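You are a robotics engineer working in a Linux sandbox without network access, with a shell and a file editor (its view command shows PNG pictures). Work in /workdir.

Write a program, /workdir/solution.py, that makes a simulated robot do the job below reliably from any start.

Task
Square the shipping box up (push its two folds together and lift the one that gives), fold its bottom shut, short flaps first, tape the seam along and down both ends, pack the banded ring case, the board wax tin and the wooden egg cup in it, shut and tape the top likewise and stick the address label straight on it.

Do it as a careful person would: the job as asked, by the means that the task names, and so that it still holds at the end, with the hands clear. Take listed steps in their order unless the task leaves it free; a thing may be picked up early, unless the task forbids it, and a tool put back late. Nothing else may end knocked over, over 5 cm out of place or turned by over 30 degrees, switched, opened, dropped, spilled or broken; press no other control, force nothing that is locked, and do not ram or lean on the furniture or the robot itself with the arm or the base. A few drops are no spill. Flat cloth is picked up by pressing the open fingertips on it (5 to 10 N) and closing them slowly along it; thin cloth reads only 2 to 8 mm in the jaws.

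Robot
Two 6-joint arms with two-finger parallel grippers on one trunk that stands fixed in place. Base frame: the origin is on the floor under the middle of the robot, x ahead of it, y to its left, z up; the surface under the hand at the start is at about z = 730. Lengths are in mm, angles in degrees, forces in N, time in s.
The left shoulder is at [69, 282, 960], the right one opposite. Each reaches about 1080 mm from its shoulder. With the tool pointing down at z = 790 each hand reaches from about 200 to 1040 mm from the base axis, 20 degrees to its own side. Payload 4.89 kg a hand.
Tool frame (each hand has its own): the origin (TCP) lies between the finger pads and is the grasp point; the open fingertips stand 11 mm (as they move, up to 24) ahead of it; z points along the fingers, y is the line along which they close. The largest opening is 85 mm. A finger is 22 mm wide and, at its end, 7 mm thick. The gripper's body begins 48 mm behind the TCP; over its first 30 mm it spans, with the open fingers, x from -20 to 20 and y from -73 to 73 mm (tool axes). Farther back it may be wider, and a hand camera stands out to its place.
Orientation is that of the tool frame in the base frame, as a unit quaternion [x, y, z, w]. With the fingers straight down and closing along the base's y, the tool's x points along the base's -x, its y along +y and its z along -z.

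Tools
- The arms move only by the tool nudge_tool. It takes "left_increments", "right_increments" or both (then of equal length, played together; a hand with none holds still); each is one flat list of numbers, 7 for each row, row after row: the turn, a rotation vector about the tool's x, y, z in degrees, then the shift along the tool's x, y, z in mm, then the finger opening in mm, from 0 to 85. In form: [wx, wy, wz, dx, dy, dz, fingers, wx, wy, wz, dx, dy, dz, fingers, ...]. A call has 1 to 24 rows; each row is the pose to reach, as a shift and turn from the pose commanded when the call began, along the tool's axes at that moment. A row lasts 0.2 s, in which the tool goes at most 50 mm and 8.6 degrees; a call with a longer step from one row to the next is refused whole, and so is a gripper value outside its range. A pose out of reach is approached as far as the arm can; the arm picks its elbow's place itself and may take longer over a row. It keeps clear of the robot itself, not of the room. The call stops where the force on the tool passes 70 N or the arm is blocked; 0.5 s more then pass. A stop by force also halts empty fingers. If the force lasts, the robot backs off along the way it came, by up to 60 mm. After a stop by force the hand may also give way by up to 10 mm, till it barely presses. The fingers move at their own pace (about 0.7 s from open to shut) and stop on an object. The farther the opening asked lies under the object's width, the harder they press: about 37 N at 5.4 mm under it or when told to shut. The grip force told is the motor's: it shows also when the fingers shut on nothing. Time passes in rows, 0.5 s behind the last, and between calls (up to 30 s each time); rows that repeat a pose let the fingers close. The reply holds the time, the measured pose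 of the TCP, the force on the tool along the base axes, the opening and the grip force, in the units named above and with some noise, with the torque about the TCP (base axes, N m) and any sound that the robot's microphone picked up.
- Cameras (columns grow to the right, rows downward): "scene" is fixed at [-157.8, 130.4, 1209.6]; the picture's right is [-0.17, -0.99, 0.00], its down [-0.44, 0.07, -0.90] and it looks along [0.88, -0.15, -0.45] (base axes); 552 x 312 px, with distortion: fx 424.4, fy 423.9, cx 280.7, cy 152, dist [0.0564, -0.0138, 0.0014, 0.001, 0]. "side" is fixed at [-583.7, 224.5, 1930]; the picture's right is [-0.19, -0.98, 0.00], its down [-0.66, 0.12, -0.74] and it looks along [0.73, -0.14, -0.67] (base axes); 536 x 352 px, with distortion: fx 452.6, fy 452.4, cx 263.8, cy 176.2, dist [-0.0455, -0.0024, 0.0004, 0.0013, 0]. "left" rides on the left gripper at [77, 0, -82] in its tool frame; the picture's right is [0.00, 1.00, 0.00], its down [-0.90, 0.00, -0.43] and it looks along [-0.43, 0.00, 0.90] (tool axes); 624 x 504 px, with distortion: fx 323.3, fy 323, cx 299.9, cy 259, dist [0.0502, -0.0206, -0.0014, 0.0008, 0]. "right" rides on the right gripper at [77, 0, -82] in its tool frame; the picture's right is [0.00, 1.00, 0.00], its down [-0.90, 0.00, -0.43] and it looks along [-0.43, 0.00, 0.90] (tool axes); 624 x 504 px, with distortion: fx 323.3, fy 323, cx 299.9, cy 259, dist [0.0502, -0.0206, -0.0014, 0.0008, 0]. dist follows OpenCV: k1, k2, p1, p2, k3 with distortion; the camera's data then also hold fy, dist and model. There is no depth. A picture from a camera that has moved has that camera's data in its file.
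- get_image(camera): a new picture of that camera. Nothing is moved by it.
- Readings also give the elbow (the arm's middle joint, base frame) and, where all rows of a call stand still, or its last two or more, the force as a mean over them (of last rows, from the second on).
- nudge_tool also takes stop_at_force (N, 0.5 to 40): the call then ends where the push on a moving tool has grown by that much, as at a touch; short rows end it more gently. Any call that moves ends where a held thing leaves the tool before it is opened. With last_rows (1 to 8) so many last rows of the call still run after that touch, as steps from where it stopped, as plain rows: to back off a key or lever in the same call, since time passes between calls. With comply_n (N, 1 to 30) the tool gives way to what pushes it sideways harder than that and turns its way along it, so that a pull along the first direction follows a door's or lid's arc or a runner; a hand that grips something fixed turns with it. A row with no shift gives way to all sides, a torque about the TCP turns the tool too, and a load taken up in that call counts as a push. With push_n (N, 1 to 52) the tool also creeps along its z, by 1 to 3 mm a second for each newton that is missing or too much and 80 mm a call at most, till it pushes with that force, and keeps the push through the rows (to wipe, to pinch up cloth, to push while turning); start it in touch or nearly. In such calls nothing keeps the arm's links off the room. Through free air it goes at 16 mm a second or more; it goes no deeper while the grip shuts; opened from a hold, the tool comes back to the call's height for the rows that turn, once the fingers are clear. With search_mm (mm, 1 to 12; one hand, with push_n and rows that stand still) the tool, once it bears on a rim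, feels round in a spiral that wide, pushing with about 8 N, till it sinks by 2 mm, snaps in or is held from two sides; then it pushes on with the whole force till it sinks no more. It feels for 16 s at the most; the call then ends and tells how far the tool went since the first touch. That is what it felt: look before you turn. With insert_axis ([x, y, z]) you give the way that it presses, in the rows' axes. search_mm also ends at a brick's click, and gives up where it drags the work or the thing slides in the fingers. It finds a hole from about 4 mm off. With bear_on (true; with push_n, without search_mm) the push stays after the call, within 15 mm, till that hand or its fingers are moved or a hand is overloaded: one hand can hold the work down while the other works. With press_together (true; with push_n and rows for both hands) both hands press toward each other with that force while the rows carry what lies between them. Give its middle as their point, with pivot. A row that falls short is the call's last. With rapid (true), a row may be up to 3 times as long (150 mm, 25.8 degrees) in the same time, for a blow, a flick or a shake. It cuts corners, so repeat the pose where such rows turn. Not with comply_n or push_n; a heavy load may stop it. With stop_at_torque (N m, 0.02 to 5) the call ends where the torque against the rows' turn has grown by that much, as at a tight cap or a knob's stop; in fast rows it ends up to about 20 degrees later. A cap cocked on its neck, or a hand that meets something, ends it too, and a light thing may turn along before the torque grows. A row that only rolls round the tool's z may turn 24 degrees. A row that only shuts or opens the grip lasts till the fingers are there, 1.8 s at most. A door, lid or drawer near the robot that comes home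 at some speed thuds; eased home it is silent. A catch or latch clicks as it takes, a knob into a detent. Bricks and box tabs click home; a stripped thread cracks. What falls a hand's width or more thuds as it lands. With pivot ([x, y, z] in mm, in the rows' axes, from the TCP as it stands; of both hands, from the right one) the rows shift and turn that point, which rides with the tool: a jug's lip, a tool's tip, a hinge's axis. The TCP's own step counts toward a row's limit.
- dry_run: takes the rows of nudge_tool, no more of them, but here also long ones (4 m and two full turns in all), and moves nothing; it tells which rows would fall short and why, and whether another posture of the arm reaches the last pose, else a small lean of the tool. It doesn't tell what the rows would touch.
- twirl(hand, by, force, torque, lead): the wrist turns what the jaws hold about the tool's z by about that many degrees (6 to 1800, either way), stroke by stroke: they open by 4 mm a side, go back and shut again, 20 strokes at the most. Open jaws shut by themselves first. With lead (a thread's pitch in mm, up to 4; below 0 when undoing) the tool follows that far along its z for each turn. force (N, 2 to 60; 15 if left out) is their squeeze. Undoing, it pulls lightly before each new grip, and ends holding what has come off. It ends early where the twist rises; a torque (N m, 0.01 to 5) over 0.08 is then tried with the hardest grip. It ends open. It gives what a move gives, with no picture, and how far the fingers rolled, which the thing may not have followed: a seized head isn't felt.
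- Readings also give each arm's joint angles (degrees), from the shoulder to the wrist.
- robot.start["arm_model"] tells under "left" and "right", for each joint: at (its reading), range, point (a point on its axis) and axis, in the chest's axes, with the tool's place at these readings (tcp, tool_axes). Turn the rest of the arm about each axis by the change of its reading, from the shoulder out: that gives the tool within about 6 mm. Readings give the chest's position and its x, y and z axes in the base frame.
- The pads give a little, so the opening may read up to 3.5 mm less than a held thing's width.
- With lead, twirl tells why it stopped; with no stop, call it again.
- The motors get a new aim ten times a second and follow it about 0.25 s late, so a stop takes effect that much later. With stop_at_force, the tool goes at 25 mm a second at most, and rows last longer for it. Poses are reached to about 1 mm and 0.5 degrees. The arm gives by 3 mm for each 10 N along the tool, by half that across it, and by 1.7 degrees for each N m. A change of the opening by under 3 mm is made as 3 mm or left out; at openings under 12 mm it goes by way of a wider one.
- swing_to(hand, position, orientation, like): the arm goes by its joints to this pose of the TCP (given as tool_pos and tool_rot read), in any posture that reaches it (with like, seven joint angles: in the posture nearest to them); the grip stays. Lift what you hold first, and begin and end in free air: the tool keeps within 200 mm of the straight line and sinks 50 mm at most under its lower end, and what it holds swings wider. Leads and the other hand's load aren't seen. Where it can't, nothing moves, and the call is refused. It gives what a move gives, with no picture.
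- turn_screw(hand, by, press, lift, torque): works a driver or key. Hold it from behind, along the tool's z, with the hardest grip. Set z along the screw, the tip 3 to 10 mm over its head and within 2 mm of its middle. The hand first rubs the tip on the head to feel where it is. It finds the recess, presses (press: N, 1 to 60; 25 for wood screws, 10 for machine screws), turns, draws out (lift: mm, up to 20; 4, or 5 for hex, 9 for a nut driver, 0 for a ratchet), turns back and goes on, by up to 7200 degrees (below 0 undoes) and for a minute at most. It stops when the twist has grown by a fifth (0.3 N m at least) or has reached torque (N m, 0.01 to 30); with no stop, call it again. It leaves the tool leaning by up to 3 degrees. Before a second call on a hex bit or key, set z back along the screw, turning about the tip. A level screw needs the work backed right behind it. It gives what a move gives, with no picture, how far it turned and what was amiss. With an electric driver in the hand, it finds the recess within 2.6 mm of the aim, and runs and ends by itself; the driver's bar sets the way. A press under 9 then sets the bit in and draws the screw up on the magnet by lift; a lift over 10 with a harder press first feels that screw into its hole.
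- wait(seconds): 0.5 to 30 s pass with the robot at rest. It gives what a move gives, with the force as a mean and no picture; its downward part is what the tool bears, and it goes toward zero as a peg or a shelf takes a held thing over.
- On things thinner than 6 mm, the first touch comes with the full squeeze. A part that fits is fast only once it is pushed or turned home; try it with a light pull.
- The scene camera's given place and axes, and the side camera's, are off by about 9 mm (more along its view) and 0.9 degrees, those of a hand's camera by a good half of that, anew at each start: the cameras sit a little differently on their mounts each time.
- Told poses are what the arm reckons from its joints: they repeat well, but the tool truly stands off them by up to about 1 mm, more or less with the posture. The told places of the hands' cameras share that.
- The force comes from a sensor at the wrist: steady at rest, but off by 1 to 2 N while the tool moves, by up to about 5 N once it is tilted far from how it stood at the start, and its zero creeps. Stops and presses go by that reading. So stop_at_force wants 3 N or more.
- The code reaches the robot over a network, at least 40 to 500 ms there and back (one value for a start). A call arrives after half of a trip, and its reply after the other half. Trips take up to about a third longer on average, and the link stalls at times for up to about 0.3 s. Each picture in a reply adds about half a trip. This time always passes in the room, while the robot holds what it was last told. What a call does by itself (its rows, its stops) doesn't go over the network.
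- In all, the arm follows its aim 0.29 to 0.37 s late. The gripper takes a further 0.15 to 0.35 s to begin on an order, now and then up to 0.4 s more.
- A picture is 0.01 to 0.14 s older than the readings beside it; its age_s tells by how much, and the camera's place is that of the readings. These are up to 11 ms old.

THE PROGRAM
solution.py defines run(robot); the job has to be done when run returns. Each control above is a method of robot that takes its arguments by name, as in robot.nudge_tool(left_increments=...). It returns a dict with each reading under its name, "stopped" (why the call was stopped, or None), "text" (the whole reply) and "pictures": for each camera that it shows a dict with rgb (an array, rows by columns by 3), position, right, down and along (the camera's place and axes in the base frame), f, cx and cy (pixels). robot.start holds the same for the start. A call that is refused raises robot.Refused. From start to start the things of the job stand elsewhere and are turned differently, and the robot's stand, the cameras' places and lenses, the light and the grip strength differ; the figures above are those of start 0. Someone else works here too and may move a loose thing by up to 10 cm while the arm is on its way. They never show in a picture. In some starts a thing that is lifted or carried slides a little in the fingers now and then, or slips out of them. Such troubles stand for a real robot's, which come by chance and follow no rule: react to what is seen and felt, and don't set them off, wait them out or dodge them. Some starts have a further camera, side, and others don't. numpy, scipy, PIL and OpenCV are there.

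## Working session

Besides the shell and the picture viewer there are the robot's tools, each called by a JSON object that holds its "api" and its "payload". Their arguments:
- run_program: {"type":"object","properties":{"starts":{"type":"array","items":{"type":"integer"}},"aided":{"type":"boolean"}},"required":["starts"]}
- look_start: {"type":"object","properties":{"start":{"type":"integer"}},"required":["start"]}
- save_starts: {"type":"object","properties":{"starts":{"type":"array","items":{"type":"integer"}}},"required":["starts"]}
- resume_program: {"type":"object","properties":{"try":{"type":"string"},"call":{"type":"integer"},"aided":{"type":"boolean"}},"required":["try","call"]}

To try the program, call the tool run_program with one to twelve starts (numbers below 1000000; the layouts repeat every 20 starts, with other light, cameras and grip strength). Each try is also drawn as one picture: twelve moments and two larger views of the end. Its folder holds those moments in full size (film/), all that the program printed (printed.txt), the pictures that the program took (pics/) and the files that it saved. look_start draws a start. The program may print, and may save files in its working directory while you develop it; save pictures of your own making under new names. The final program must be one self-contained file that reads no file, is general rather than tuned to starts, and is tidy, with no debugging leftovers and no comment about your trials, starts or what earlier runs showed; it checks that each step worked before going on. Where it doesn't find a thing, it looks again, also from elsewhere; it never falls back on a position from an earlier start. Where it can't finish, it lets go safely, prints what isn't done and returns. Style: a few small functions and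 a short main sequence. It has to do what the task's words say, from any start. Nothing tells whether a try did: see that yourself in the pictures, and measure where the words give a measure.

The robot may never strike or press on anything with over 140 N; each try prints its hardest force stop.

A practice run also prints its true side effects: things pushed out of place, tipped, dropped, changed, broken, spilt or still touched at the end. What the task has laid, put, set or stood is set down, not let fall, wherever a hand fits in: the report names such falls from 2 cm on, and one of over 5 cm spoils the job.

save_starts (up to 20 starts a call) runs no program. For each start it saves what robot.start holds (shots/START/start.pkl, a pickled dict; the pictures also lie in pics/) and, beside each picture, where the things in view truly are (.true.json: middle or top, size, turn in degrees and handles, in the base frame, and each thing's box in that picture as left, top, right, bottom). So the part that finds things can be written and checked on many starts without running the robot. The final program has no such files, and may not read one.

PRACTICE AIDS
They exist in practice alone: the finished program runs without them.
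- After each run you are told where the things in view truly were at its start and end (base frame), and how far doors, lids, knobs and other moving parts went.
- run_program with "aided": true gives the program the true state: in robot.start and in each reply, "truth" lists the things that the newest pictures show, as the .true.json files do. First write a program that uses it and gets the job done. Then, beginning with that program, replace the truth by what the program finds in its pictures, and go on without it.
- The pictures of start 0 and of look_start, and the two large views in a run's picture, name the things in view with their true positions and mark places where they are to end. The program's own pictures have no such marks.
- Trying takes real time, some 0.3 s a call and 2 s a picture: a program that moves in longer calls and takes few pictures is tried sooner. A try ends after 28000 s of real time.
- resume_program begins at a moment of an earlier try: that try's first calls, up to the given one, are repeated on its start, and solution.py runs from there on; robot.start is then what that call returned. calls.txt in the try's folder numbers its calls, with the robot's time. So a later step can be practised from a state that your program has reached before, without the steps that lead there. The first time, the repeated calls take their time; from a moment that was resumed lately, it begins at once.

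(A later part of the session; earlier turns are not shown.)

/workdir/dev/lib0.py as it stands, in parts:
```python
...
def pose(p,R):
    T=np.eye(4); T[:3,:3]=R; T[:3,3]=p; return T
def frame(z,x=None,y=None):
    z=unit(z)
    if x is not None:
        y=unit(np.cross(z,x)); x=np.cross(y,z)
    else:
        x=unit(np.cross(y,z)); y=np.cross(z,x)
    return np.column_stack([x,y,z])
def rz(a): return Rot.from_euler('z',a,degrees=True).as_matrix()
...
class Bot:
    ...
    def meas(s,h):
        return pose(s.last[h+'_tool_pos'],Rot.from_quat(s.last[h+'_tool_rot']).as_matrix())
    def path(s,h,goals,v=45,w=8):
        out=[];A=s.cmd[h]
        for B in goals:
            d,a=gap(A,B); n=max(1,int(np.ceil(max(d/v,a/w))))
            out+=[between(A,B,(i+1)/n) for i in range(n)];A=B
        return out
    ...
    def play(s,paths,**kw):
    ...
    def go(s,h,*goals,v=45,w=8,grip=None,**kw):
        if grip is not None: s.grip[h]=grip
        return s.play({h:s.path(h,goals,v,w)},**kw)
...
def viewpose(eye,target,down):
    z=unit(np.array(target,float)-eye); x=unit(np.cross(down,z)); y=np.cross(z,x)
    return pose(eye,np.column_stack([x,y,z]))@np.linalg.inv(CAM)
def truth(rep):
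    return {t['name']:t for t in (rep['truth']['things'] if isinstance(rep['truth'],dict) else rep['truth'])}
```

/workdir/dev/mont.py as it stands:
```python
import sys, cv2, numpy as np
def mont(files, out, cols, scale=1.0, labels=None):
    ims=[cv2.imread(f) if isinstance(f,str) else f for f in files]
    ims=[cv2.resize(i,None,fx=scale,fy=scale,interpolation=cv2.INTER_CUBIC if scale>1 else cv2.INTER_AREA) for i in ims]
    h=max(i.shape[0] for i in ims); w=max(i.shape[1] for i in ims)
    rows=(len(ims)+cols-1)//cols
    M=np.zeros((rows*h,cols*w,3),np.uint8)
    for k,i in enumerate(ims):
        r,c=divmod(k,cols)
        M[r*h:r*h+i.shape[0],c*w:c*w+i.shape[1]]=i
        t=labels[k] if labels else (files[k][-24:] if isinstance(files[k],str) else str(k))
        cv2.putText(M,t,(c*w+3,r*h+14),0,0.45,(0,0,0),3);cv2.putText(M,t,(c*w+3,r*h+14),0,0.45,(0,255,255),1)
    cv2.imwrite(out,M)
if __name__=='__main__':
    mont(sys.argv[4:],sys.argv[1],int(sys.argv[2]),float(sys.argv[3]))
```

View /workdir/tmp/a.png

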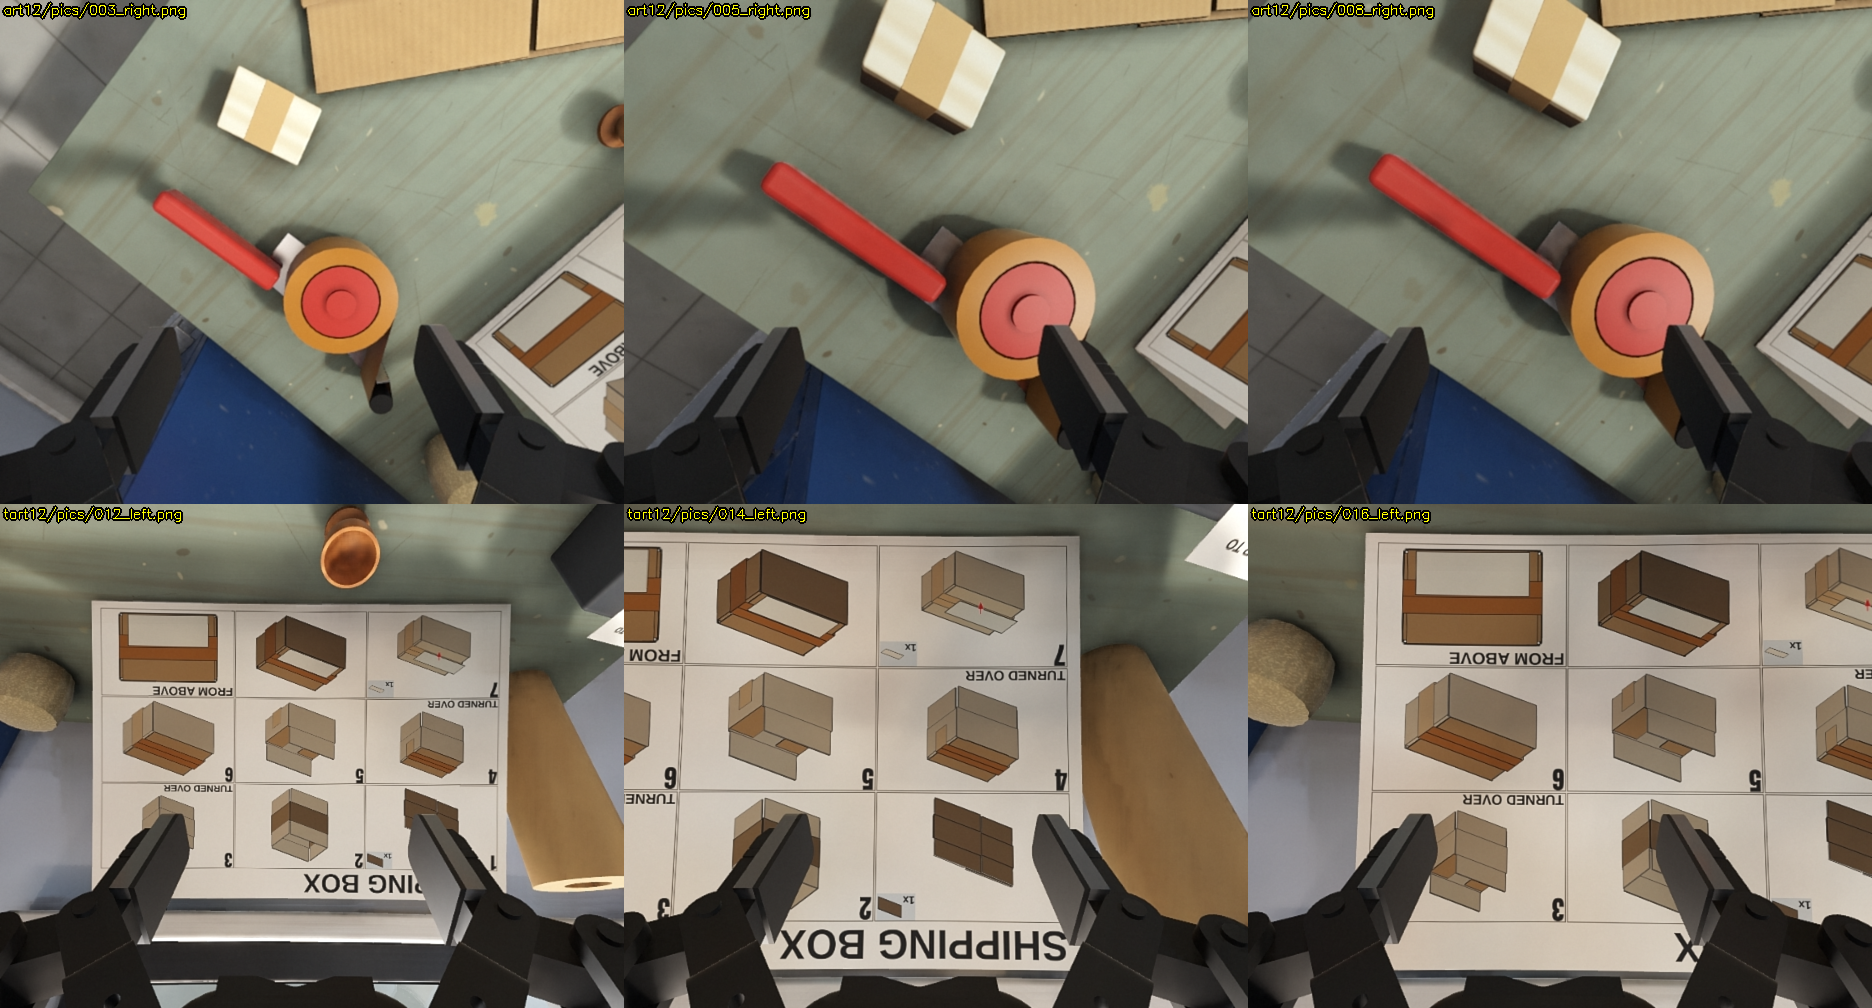

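View /workdir/runs/002_start12/film.png

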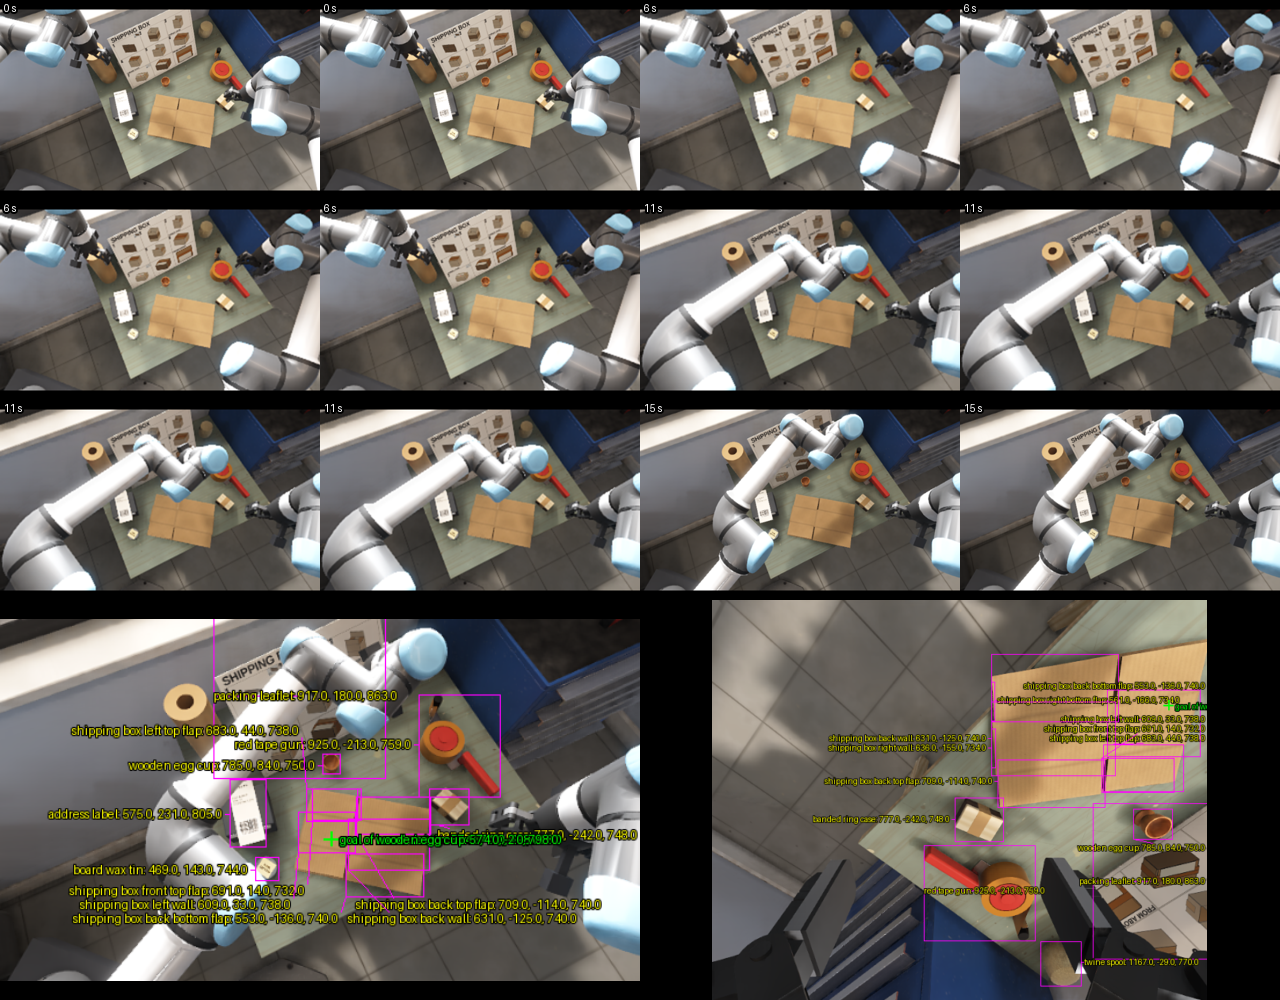

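```bash
cd /workdir && python3 - <<'E'
import cv2
a=cv2.imread('runs/002_start12/pics/014_left.png')[::-1,::-1]
b=cv2.imread('runs/002_start12/pics/016_left.png')[::-1,::-1]
import numpy as np
cv2.imwrite('tmp/a.png',np.hstack([cv2.resize(a[100:480,160:560],None,fx=2.3,fy=2.3,interpolation=cv2.INTER_CUBIC),cv2.resize(b[100:480,110:510],None,fx=2.3,fy=2.3,interpolation=cv2.INTER_CUBIC)]))
E
```

```text
(no output)
```

View /workdir/tmp/a.png

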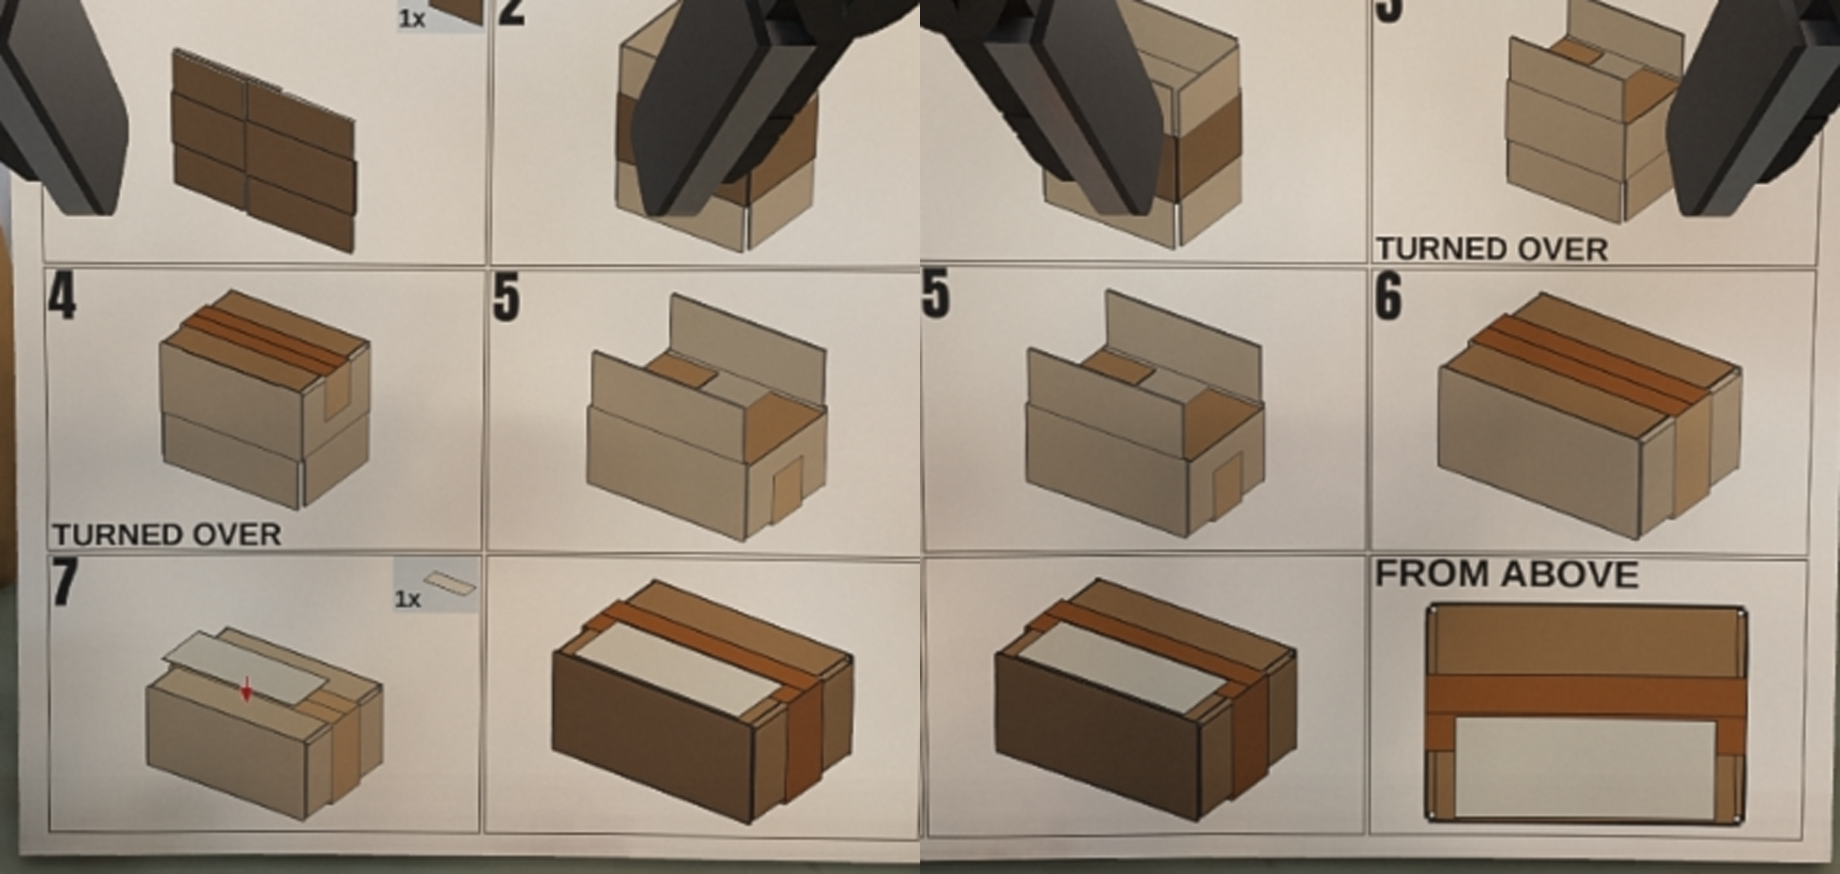

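```bash
cd /workdir && cat > dev/kin.py <<'E'
import numpy as np, pickle
from scipy.spatial.transform import Rotation as Rot
class Kin:
    def __init__(s,start,h):
        m=start['arm_model'][h]; k=[0,1,3,4,5,6]
        s.at=np.array(m['at'])[k]; s.rng=np.array(m['range'])[k]
        c=np.array(start['chest position']); A=np.array(start['chest axes']).T
        s.pt=np.array(m['point'])[k]@A.T+c; s.ax=np.array(m['axis'])[k]@A.T
        s.ax/=np.linalg.norm(s.ax,axis=1)[:,None]
        s.T0=np.eye(4); s.T0[:3,:3]=Rot.from_matrix(A@np.array(m['tool_axes']).T).as_matrix(); s.T0[:3,3]=A@m['tcp']+c
    def fk(s,q):
        T=np.eye(4); P=[];X=[]
        Rs=Rot.from_rotvec(s.ax*np.radians(q-s.at)[:,None]).as_matrix()
        for i in range(6):
            P.append(T[:3,:3]@s.pt[i]+T[:3,3]); X.append(T[:3,:3]@s.ax[i])
            M=np.eye(4); M[:3,:3]=Rs[i]; M[:3,3]=s.pt[i]-Rs[i]@s.pt[i]; T=T@M
        return T@s.T0,np.array(P),np.array(X)
    def ik(s,T,q,n=40,clip=True):
        q=np.array(q,float)
        for _ in range(n):
            F,P,X=s.fk(q)
            e=np.r_[T[:3,3]-F[:3,3],200*Rot.from_matrix(T[:3,:3]@F[:3,:3].T).as_rotvec()]
            if np.linalg.norm(e)<0.05: break
            J=np.vstack([np.cross(X,F[:3,3]-P).T,200*X.T])
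            d=np.degrees(np.linalg.solve(J.T@J+25*np.eye(6),J.T@e))
            q+=d*min(1,15/np.abs(d).max())
            if clip: q=np.clip(q,s.rng[:,0],s.rng[:,1])
        return q,np.linalg.norm(e)
def load(i,h): return Kin(pickle.load(open(f'/workdir/shots/{i}/start.pkl','rb')),h)
E
python3 - <<'E'
import sys; sys.path.insert(0,'/workdir/dev')
from kin import *
np.set_printoptions(precision=1,suppress=True)
for i in (0,5,12):
  for h in ('left','right'):
    k=load(i,h); T,P,X=k.fk(np.array([0,0,90,90,90,0.])); print(i,h,P.tolist() if 0 else '',T[:3,3]); 
    if i==0: print(P);print(X)
E
cat > dev/e2.py <<'E'
def run(robot):
    b=Bot(robot)
    g=truth(robot.start)['red tape gun']; print(g)
    # feeder views
    f=np.array([578,233,767.]); F=rz(-55)
    b.go('left',pose([600,250,1080],frame([0,0,-1],x=[-1,0,0])))
    for e,t,d in [((0,-60,220),(0,0,40),F@[0,1,0]),((0,-230,130),(0,-50,30),(0,0,1)),((-200,-130,110),(0,-30,30),(0,0,1))]:
        V=viewpose(f+F@e,f+F@t,d)
        b.go('left',pose([V[0,3],V[1,3],1000],V[:3,:3]),V); robot.get_image(camera='left'); print(b.last['left_joint angles'])
        b.go('left',pose([V[0,3],V[1,3],1000],V[:3,:3]))
    b.go('left',pose([500,250,1080],frame([0,0,-1],x=[-1,0,0])))
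    h=np.array(g['handles'][0]); 
    ax=rz(g['yaw']-8)@[1,0,0]
    R=frame([0,0,-1],x=-ax)
    b.go('right',pose(h+[0,0,120],R),grip=60); robot.get_image(camera='right')
    b.go('right',pose(h+[0,0,0],R),v=20); robot.get_image(camera='right')
    r=b.go('right',b.cmd['right'],grip=0); print(r['text'])
    r=b.go('right',pose(h+[0,0,150],R),v=20); print(r['text']); robot.get_image(camera='right')
    r=b.go('right',pose([650,-200,950],frame([0,0,-1],x=[0,-1,0]))); print(r['text'],truth(robot.get_image(camera='right')).get('red tape gun'))
    c=np.array([650,-20,950.])
    for e,d in [((-20,40,200),(1,0,0)),((-170,30,60),(0,0,1)),((0,220,80),(0,0,1)),((110,130,150),(0,0,1))]:
        V=viewpose(c+e,c,d)
        b.go('left',pose([V[0,3],V[1,3],max(1080,V[2,3])],V[:3,:3]),V); robot.get_image(camera='left'); print(b.last['left_joint angles'])
        b.go('left',pose([V[0,3],V[1,3],max(1080,V[2,3])],V[:3,:3]))
E
cat dev/lib0.py dev/e2.py > solution.py
```

```text
0 left  [ 552.   286.1 1143. ]
[[  60.   420.2  960.1]
 [  59.9  282.2  960.1]
 [  60.   413.1 1385.1]
 [ 452.   413.2 1385. ]
 [ 452.   286.1 1385. ]
 [ 552.   286.1 1285.1]]
[[ 0.  0. -1.]
 [ 0.  1.  0.]
 [ 0.  1. -0.]
 [-0. -1.  0.]
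 [ 1. -0. -0.]
 [ 0. -0.  1.]]
0 right  [ 551.8 -286.  1143.1]
[[  59.8 -419.8  960.1]
 [  59.9 -281.9  960.1]
 [  59.8 -412.8 1385.1]
 [ 451.8 -412.9 1385.1]
 [ 451.9 -285.9 1385.1]
 [ 551.8 -286.  1285.1]]
[[ 0.  0.  1.]
 [ 0.  1.  0.]
 [ 0.  1.  0.]
 [-0. -1.  0.]
 [-1.  0.  0.]
 [-0. -0. -1.]]
5 left  [ 552.1  285.9 1143. ]
5 right  [ 552.  -286.1 1142.9]
12 left  [ 551.9  285.9 1143.1]
12 right  [ 551.8 -286.1 1143. ]
```

{"api": "run_program", "payload": {"starts": [12], "aided": true}}

```text
start 12: the program ran to its end; ended at 42 s after 32 calls; force stops 0; side effects: parcel gun is still touched; picture: runs/003_start12/film.png
truly, at the start (base frame, mm): shipping box middle [613.0, 3.0, 732.0], turned -82.0 degrees; banded ring case middle [777.0, -242.0, 748.0], turned 65.0 degrees; shipping box inside top [574.0, -2.0, 798.0], turned -82.0 degrees; board wax tin middle [469.0, 143.0, 744.0], turned 78.0 degrees; wooden egg cup middle [785.0, 84.0, 750.0], turned 27.0 degrees; address label middle [575.0, 231.0, 805.0], turned -55.0 degrees; wrapping paper roll middle [725.0, 399.0, 855.0], turned -45.0 degrees; shipping box right top flap middle [710.0, -145.0, 734.0], turned to -0.0 degrees (shut 90.0, open 0.0); shipping box right wall middle [636.0, -155.0, 734.0], turned to 2.0 degrees (shut 90.0, open 0.0); shipping box back top flap middle [709.0, -114.0, 740.0], turned to 0.0 degrees (shut 90.0, open 0.0); shipping box back wall middle [631.0, -125.0, 740.0], turned to 178.0 degrees (shut 90.0, open 0.0); shipping box right bottom flap middle [561.0, -166.0, 734.0], turned to -0.0 degrees (shut 90.0, open 0.0); label feeder middle [578.0, 233.0, 767.0], turned -55.0 degrees; shipping box back bottom flap middle [553.0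, -136.0, 740.0], turned to 0.0 degrees (shut 90.0, open 0.0); red tape gun middle [925.0, -213.0, 759.0], turned 51.0 degrees; packing leaflet middle [917.0, 180.0, 863.0], turned -40.0 degrees
truly, at the end (base frame, mm): shipping box middle [613.0, 3.0, 732.0], turned -82.0 degrees; banded ring case middle [777.0, -242.0, 748.0], turned 65.0 degrees; shipping box inside top [574.0, -2.0, 798.0], turned -82.0 degrees; board wax tin middle [469.0, 143.0, 744.0], turned 78.0 degrees; wooden egg cup middle [785.0, 84.0, 750.0], turned 27.0 degrees; address label middle [575.0, 231.0, 805.0], turned -55.0 degrees; red tape gun middle [633.0, -114.0, 895.0], turned 90.0 degrees; shipping box right wall middle [636.0, -155.0, 734.0], turned to 2.0 degrees (shut 90.0, open 0.0); shipping box back wall middle [631.0, -125.0, 740.0], turned to 178.0 degrees (shut 90.0, open 0.0); shipping box right top flap middle [710.0, -145.0, 734.0], turned to -0.0 degrees (shut 90.0, open 0.0); shipping box back top flap middle [709.0, -114.0, 740.0], turned to 0.0 degrees (shut 90.0, open 0.0); shipping box right bottom flap middle [561.0, -166.0, 734.0], turned to -0.0 degrees (shut 90.0, open 0.0); shipping box back bottom flap middle [553.0, -136.0, 740.0], turned to 0.0 degrees (shut 90.0, open 0.0); shipping box front top flap middle [691.0, 14.0, 732.0], turned to 0.0 degrees (shut 90.0, open 0.0); shipping box front bottom flap middle [535.0, -8.0, 732.0], turned to 0.0 degrees (shut 90.0, open 0.0); shipping box left wall middle [609.0, 33.0, 738.0], turned to 2.0 degrees (shut 90.0, open 0.0)
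truly, parts that move: shipping box right top flap turns from 90 (shut) to 0 (open) degrees: -0 at the start, -0 to -0 on the way, -0 at the end; shipping box right wall turns from 90 (shut) to 0 (open) degrees: 2 at the start, 2 to 2 on the way, 2 at the end; shipping box back top flap turns from 90 (shut) to 0 (open) degrees: 0 at the start, 0 to 0 on the way, 0 at the end; shipping box back wall turns from 90 (shut) to 0 (open) degrees: 178 at the start, 178 to 178 on the way, 178 at the end; shipping box right bottom flap turns from 90 (shut) to 0 (open) degrees: -0 at the start, -0 to -0 on the way, -0 at the end; shipping box back bottom flap turns from 90 (shut) to 0 (open) degrees: 0 at the start, 0 to 0 on the way, 0 at the end; shipping box front top flap turns from 90 (shut) to 0 (open) degrees: 0 at the start, 0 to 0 on the way, 0 at the end; shipping box left wall turns from 90 (shut) to 0 (open) degrees: 2 at the start, 2 to 2 on the way, 2 at the end
8, 0.0, 103.8, 99.1, 90.0, 4.4]
left_elbow: [23.9, 416.0, 1384.2]
right_tool_pos: [881.1, -296.8, 759.0]
right_tool_rot: [-0.368, 0.93, 0.0, 0.0]
right_wrist_force: [-0.8, 0.1, 2.5]
right_mean force: [-0.52, 0.27, 0.13]
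right_ft_torque: [0.09, 0.3, 0.09]
right_gripper_width: 22.0
right_finger_force: 28.9
right_joint angles: [-0.8, 59.8, 0.0, 56.3, 116.1, 90.0, -44.0]
right_elbow: [427.0, -417.8, 1173.8]
right joints allow a turn about the tool's z of: [210.0, -130.0]
chest position: [-0.1, -0.0, 960.1]
chest axes: [[1.0, 0.0, 0.0], [0.0, 1.0, 0.0], [0.0, 0.0, 1.0]]
t: 24.6
left_tool_pos: [499.4, 249.6, 1080.0]
left_tool_rot: [0.002, 1.0, 0.0, 0.001]
left_wrist_force: [-0.8, -0.5, 0.9]
left_ft_torque: [0.07, -0.13, -0.01]
left_gripper_width: 85.2
left_finger_force: 0.0
left_joint angles: [4.7, -4.8, 0.0, 103.8, 99.1, 90.0, 4.4]
left_elbow: [23.9, 416.0, 1384.2]
right_tool_pos: [880.4, -297.3, 908.9]
right_tool_rot: [-0.366, 0.931, 0.0, -0.001]
right_wrist_force: [0.0, 0.1, -4.2]
right_ft_torque: [-0.34, 0.25, -0.01]
right_gripper_width: 22.0
right_finger_force: 28.6
right_joint angles: [-0.8, 51.7, 0.0, 48.9, 100.5, 90.1, -43.7]
right_elbow: [394.0, -417.0, 1223.0]
right joints allow a turn about the tool's z of: [210.0, -130.0]
chest position: [-0.1, -0.0, 960.1]
chest axes: [[1.0, 0.0, 0.0], [0.0, 1.0, 0.0001], [0.0, -0.0001, 1.0]]
t: 26.9
left_tool_pos: [499.4, 249.6, 1079.9]
left_tool_rot: [0.002, 1.0, 0.0, 0.001]
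left_wrist_force: [-0.3, 0.4, 0.6]
left_ft_torque: [-0.07, -0.06, -0.02]
left_gripper_width: 85.2
left_finger_force: 0.1
left_joint angles: [4.7, -4.8, 0.0, 103.9, 99.1, 90.0, 4.4]
left_elbow: [24.2, 416.1, 1383.1]
right_tool_pos: [649.8, -200.0, 949.4]
right_tool_rot: [0.707, -0.707, 0.004, -0.002]
right_wrist_force: [0.2, 0.1, -4.5]
right_ft_torque: [-0.44, -0.03, 0.0]
right_gripper_width: 22.0
right_finger_force: 28.5
right_joint angles: [8.3, 21.7, 0.0, 93.0, 115.2, 90.2, -81.7]
right_elbow: [215.0, -390.1, 1355.1]
right joints allow a turn about the tool's z of: [250.0, -90.0]
chest position: [-0.0, -0.0, 960.1]
chest axes: [[1.0, -0.0001, -0.0002], [0.0001, 1.0, 0.0], [0.0002, 0.0, 1.0]] {'name': 'red tape gun', 'centre': [633.0, -114.0, 896.0], 'size': [307.0, 125.0, 58.0], 'yaw': 90.0, 'tilt': 36, 'foot_top_z': [782.0, 1009.0], 'handles': [[650.0, -190.0, 950.0]]}
[18.6, 43.5, 0.0, 42.0, 69.5, 73.4, 14.2]
[33.6, 20.0, 0.0, 109.4, 172.2, 106.6, 17.0]
[2.7, 19.6, 0.0, 95.5, 117.7, 45.3, -86.1]
[14.4, 38.0, 0.0, 51.9, 79.1, 69.2, -118.0]
```

```bash
cd /workdir && head -5 runs/003_start12/printed.txt; python3 dev/mont.py tmp/a.png 3 1 $(ls runs/003_start12/pics/*.png | grep -v 000_)
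```

```text
{'name': 'red tape gun', 'centre': [925.0, -213.0, 759.0], 'size': [307.0, 125.0, 58.0], 'yaw': 51.0, 'tilt': 0, 'foot_top_z': [730.0, 788.0], 'handles': [[881.0, -297.0, 759.0]]}
[3.3, 18.1, 0.0, 105.8, 118.1, 85.6, 38.0]
[30.7, 16.1, 0.0, 129.8, 162.3, 122.0, 60.8]
stopped left None (np.float64(40.563213276792695), np.float64(0.14389912435082416))
[-15.6, -3.3, 0.0, 159.1, 191.6, 60.8, -34.3]
```

View /workdir/tmp/a.png

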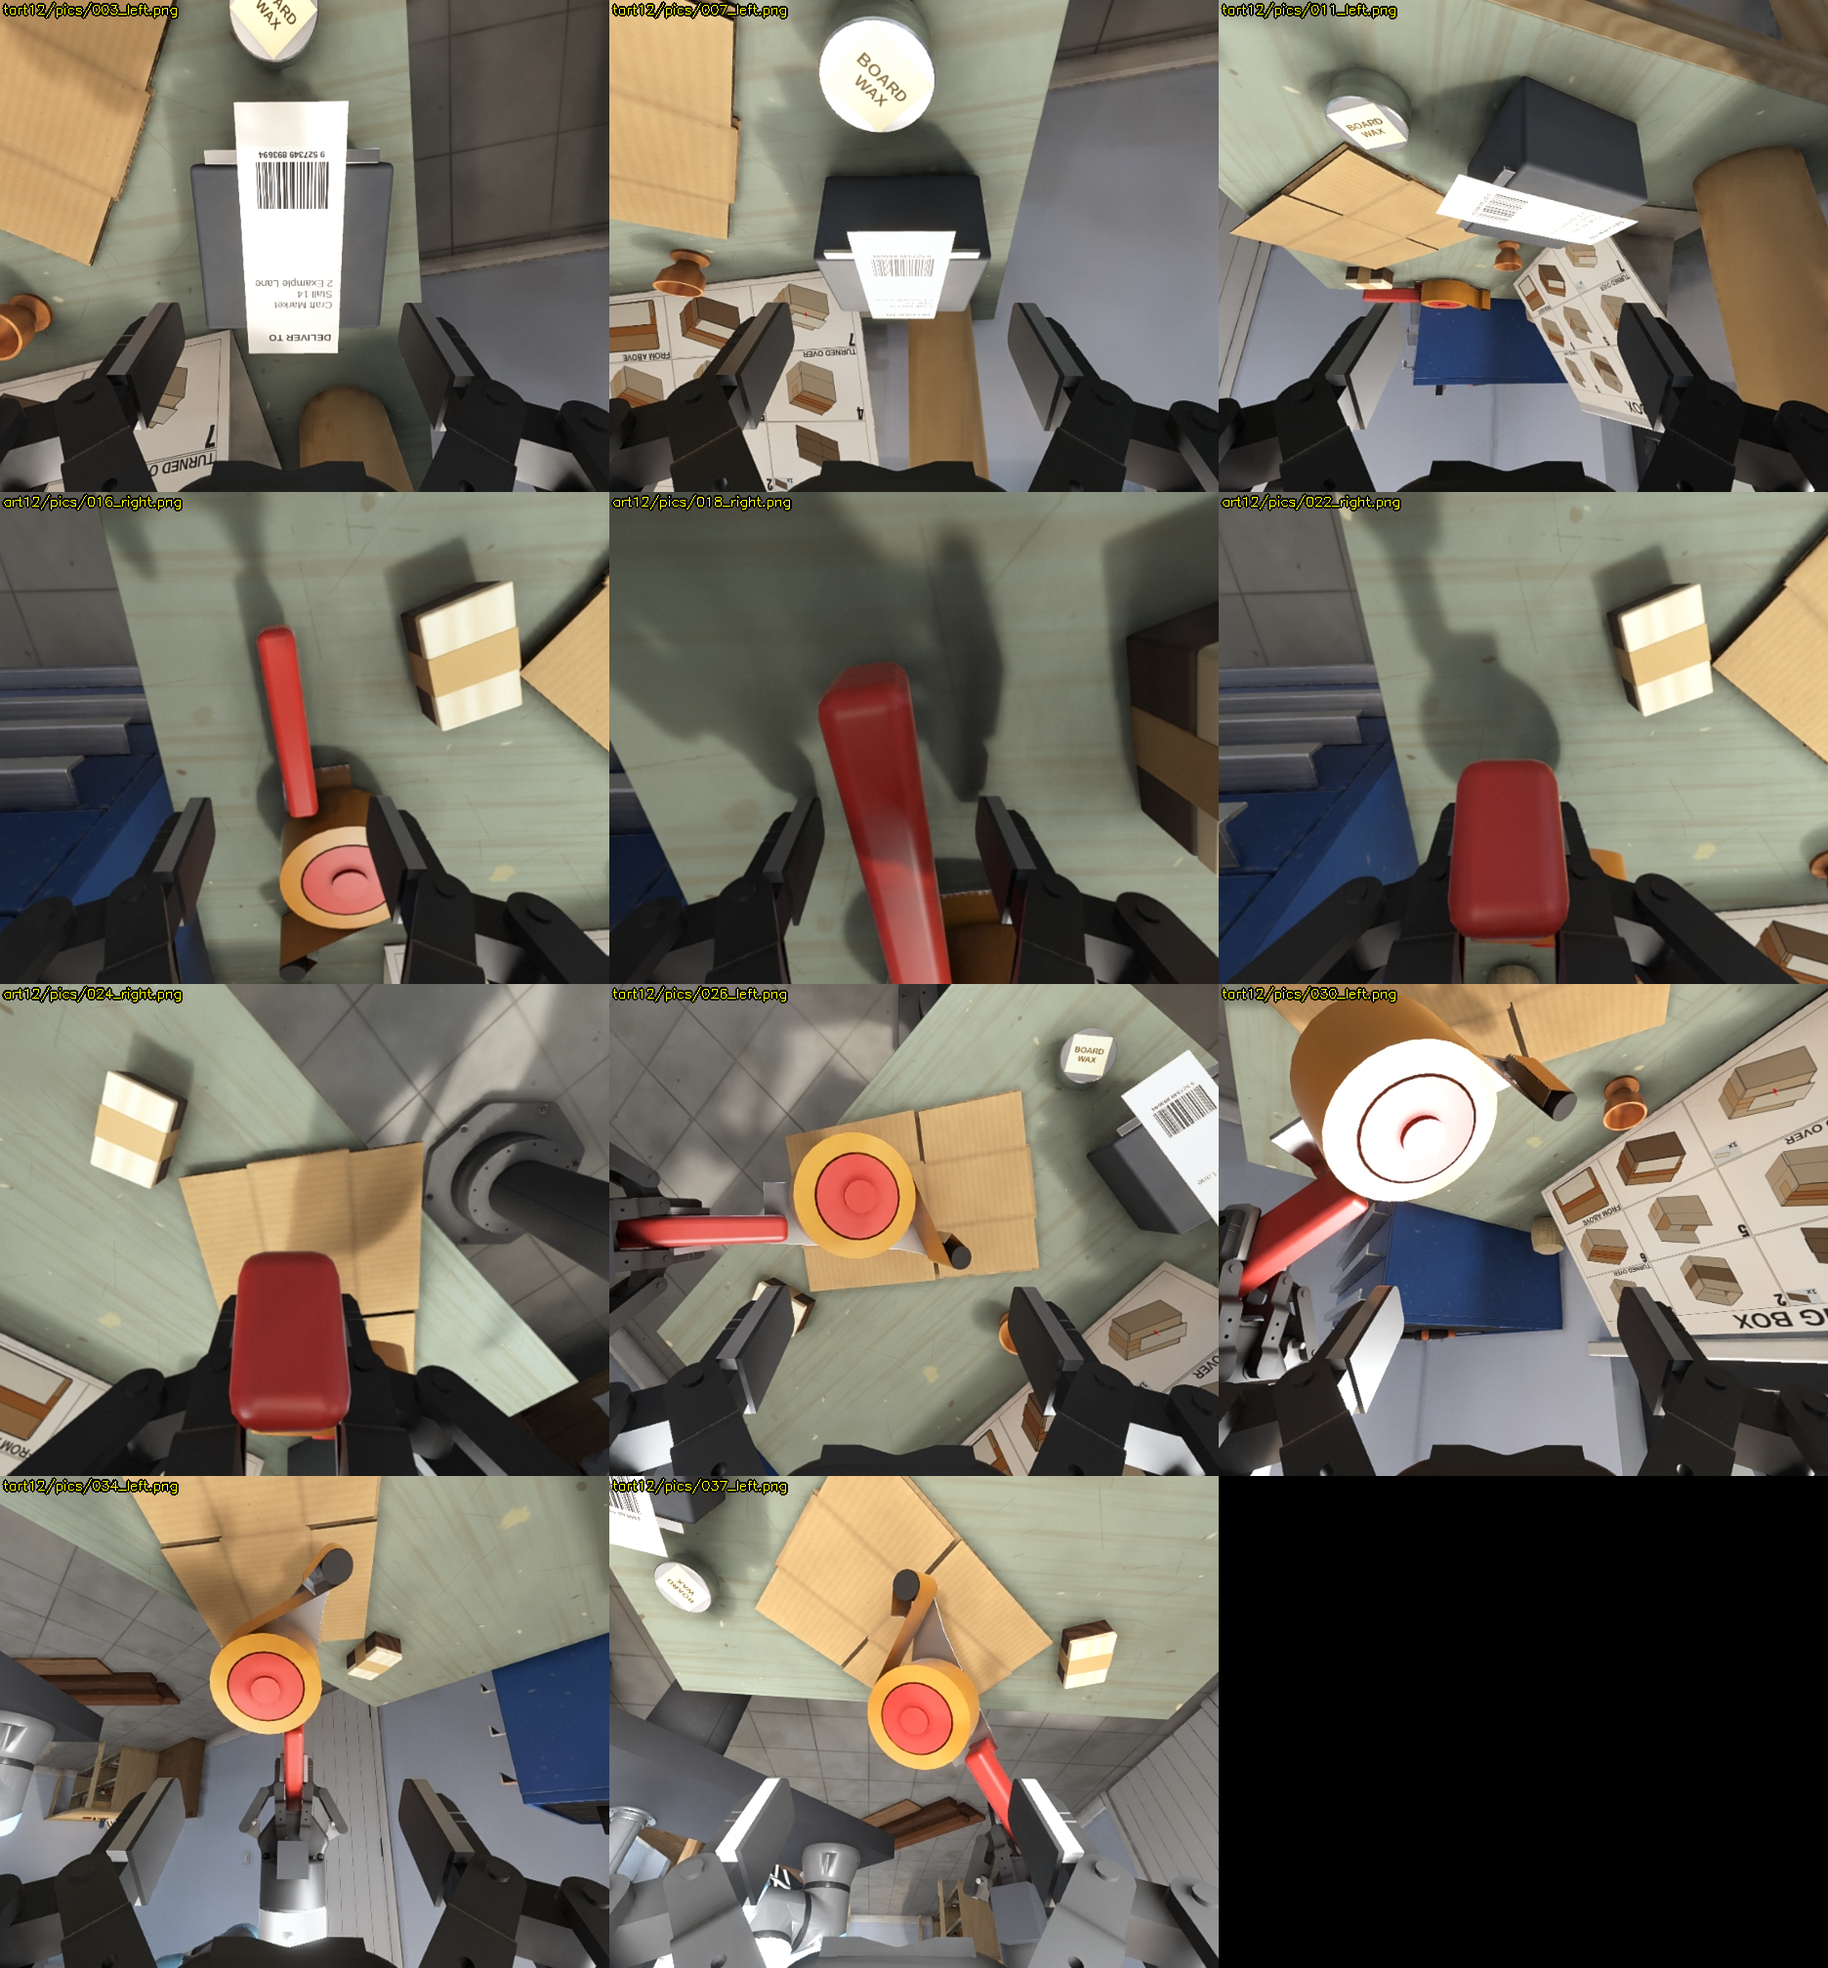

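```bash
cd /workdir && python3 - <<'E'
import cv2,numpy as np
P='runs/003_start12/pics/'
def c(n,x,y,w=130,s=5):
    a=cv2.imread(P+n+'.png'); return cv2.resize(a[y:y+w,x:x+w],None,fx=s,fy=s,interpolation=cv2.INTER_CUBIC)
def g(a): return (255*(a/255.)**0.6).astype(np.uint8)
cv2.imwrite('tmp/a.png',g(np.vstack([np.hstack([c('026_left',280,190),c('030_left',255,30)]),np.hstack([c('034_left',260,55),c('037_left',250,80)])])))
E
```

```text
(no output)
```

View /workdir/tmp/a.png

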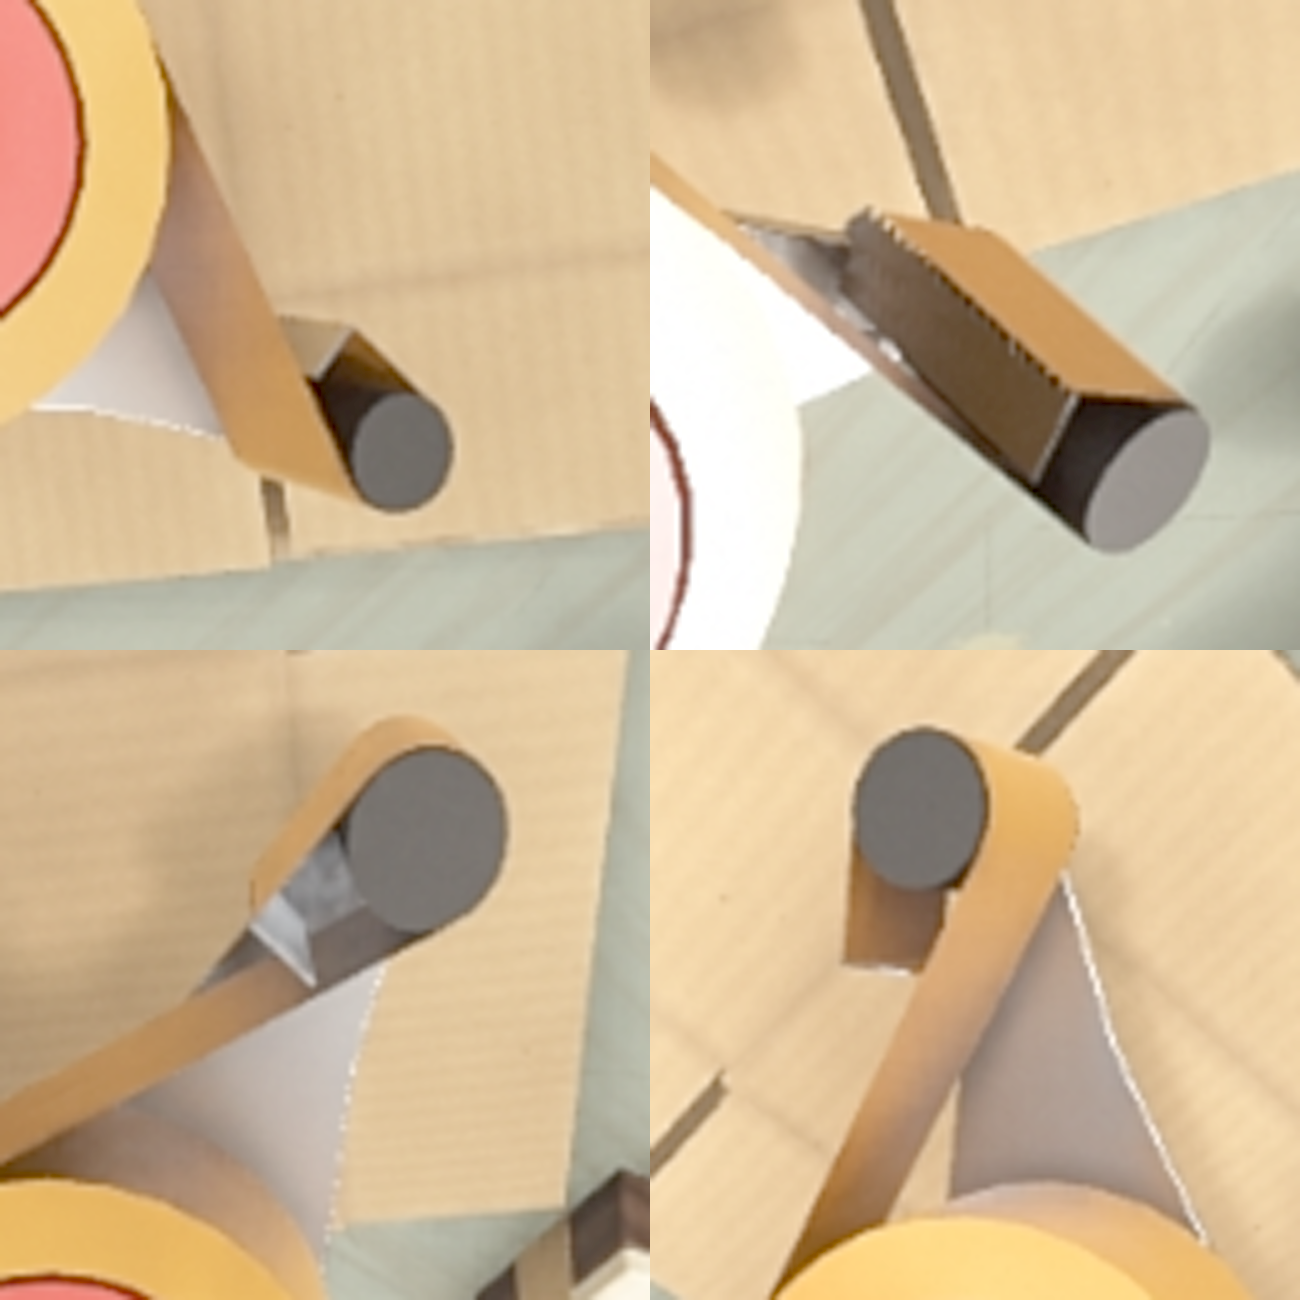

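```bash
cd /workdir && cat >> dev/lib0.py <<'E'
def tipz(g): return 11+13*np.sqrt(max(0,1-(g/85.)**2))
def tip(p,R,g=0): return pose(np.asarray(p,float)-R[:,2]*tipz(g),R)
def parts(robot,cam='scene'):
    t=truth(robot.get_image(camera=cam))
    s=' '.join(f"{''.join(w[0] for w in n.split()[2:])}={v['now']:.0f}" for n,v in sorted(t.items()) if 'now' in v)
    b=t.get('shipping box')
    print('   TRUTH',s,(b['centre'],b['yaw'],b['tilt']) if b else '')
    return t
def F(b,h): return np.array(b.last.get(h+'_mean force',b.last[h+'_wrist_force']))
E
cat > dev/e3.py <<'E'
def run(robot):
    b=Bot(robot)
    t=truth(robot.start)['shipping box']
    Rb=rz(t['yaw']); o=np.array(t['centre'][:2]+[730.])
    P=lambda x,y,z: o+Rb@[x,y,z]
    V=lambda x,y,z: Rb@np.array([x,y,z],float)
    s,c=np.sin(np.radians(25)),np.cos(np.radians(25))
    RL=frame(V(s,0,-c),x=V(-1,0,0)); RR=frame(V(-s,0,-c),x=V(1,0,0))
    b.grip={'left':40,'right':40}
    b.play({'left':b.path('left',[tip(P(-115,0,150),RL,40),tip(P(-115,0,6.5),RL,40)],30),'right':b.path('right',[tip(P(250,0,150),RR,40),tip(P(250,0,6.5),RR,40)],30)})
    print(b.last['text']); parts(robot); robot.get_image(camera='left'); robot.get_image(camera='right')
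    b.go('left',tip(P(-107,0,6.5),RL,40),v=5)
    b.go('right',tip(P(225,0,6.5),RR,40),v=3,stop_at_force=6); print(b.last['text']); parts(robot)
    p0=(b.meas('right')[:3,3]+RR[:,2]*tipz(40)-o)@Rb; print(p0)
    r=p0[0]-95
    for a in [3,6,10,15,20,30,45,60,75,90,100,110,120]:
        A=np.radians(a); rr=r-2-min(a,30)*0.8
        b.go('right',tip(P(95+rr*np.cos(A)+11*np.sin(A),0,6.5+rr*np.sin(A)),RR,40),v=8)
        print(a,F(b,'left')@Rb,F(b,'right')@Rb); parts(robot)
    b.go('right',tip(P(160,0,200),RR,40),v=15); parts(robot)
    robot.wait(seconds=5); parts(robot)
E
cat dev/lib0.py dev/e3.py > solution.py
```

```text
(no output)
```

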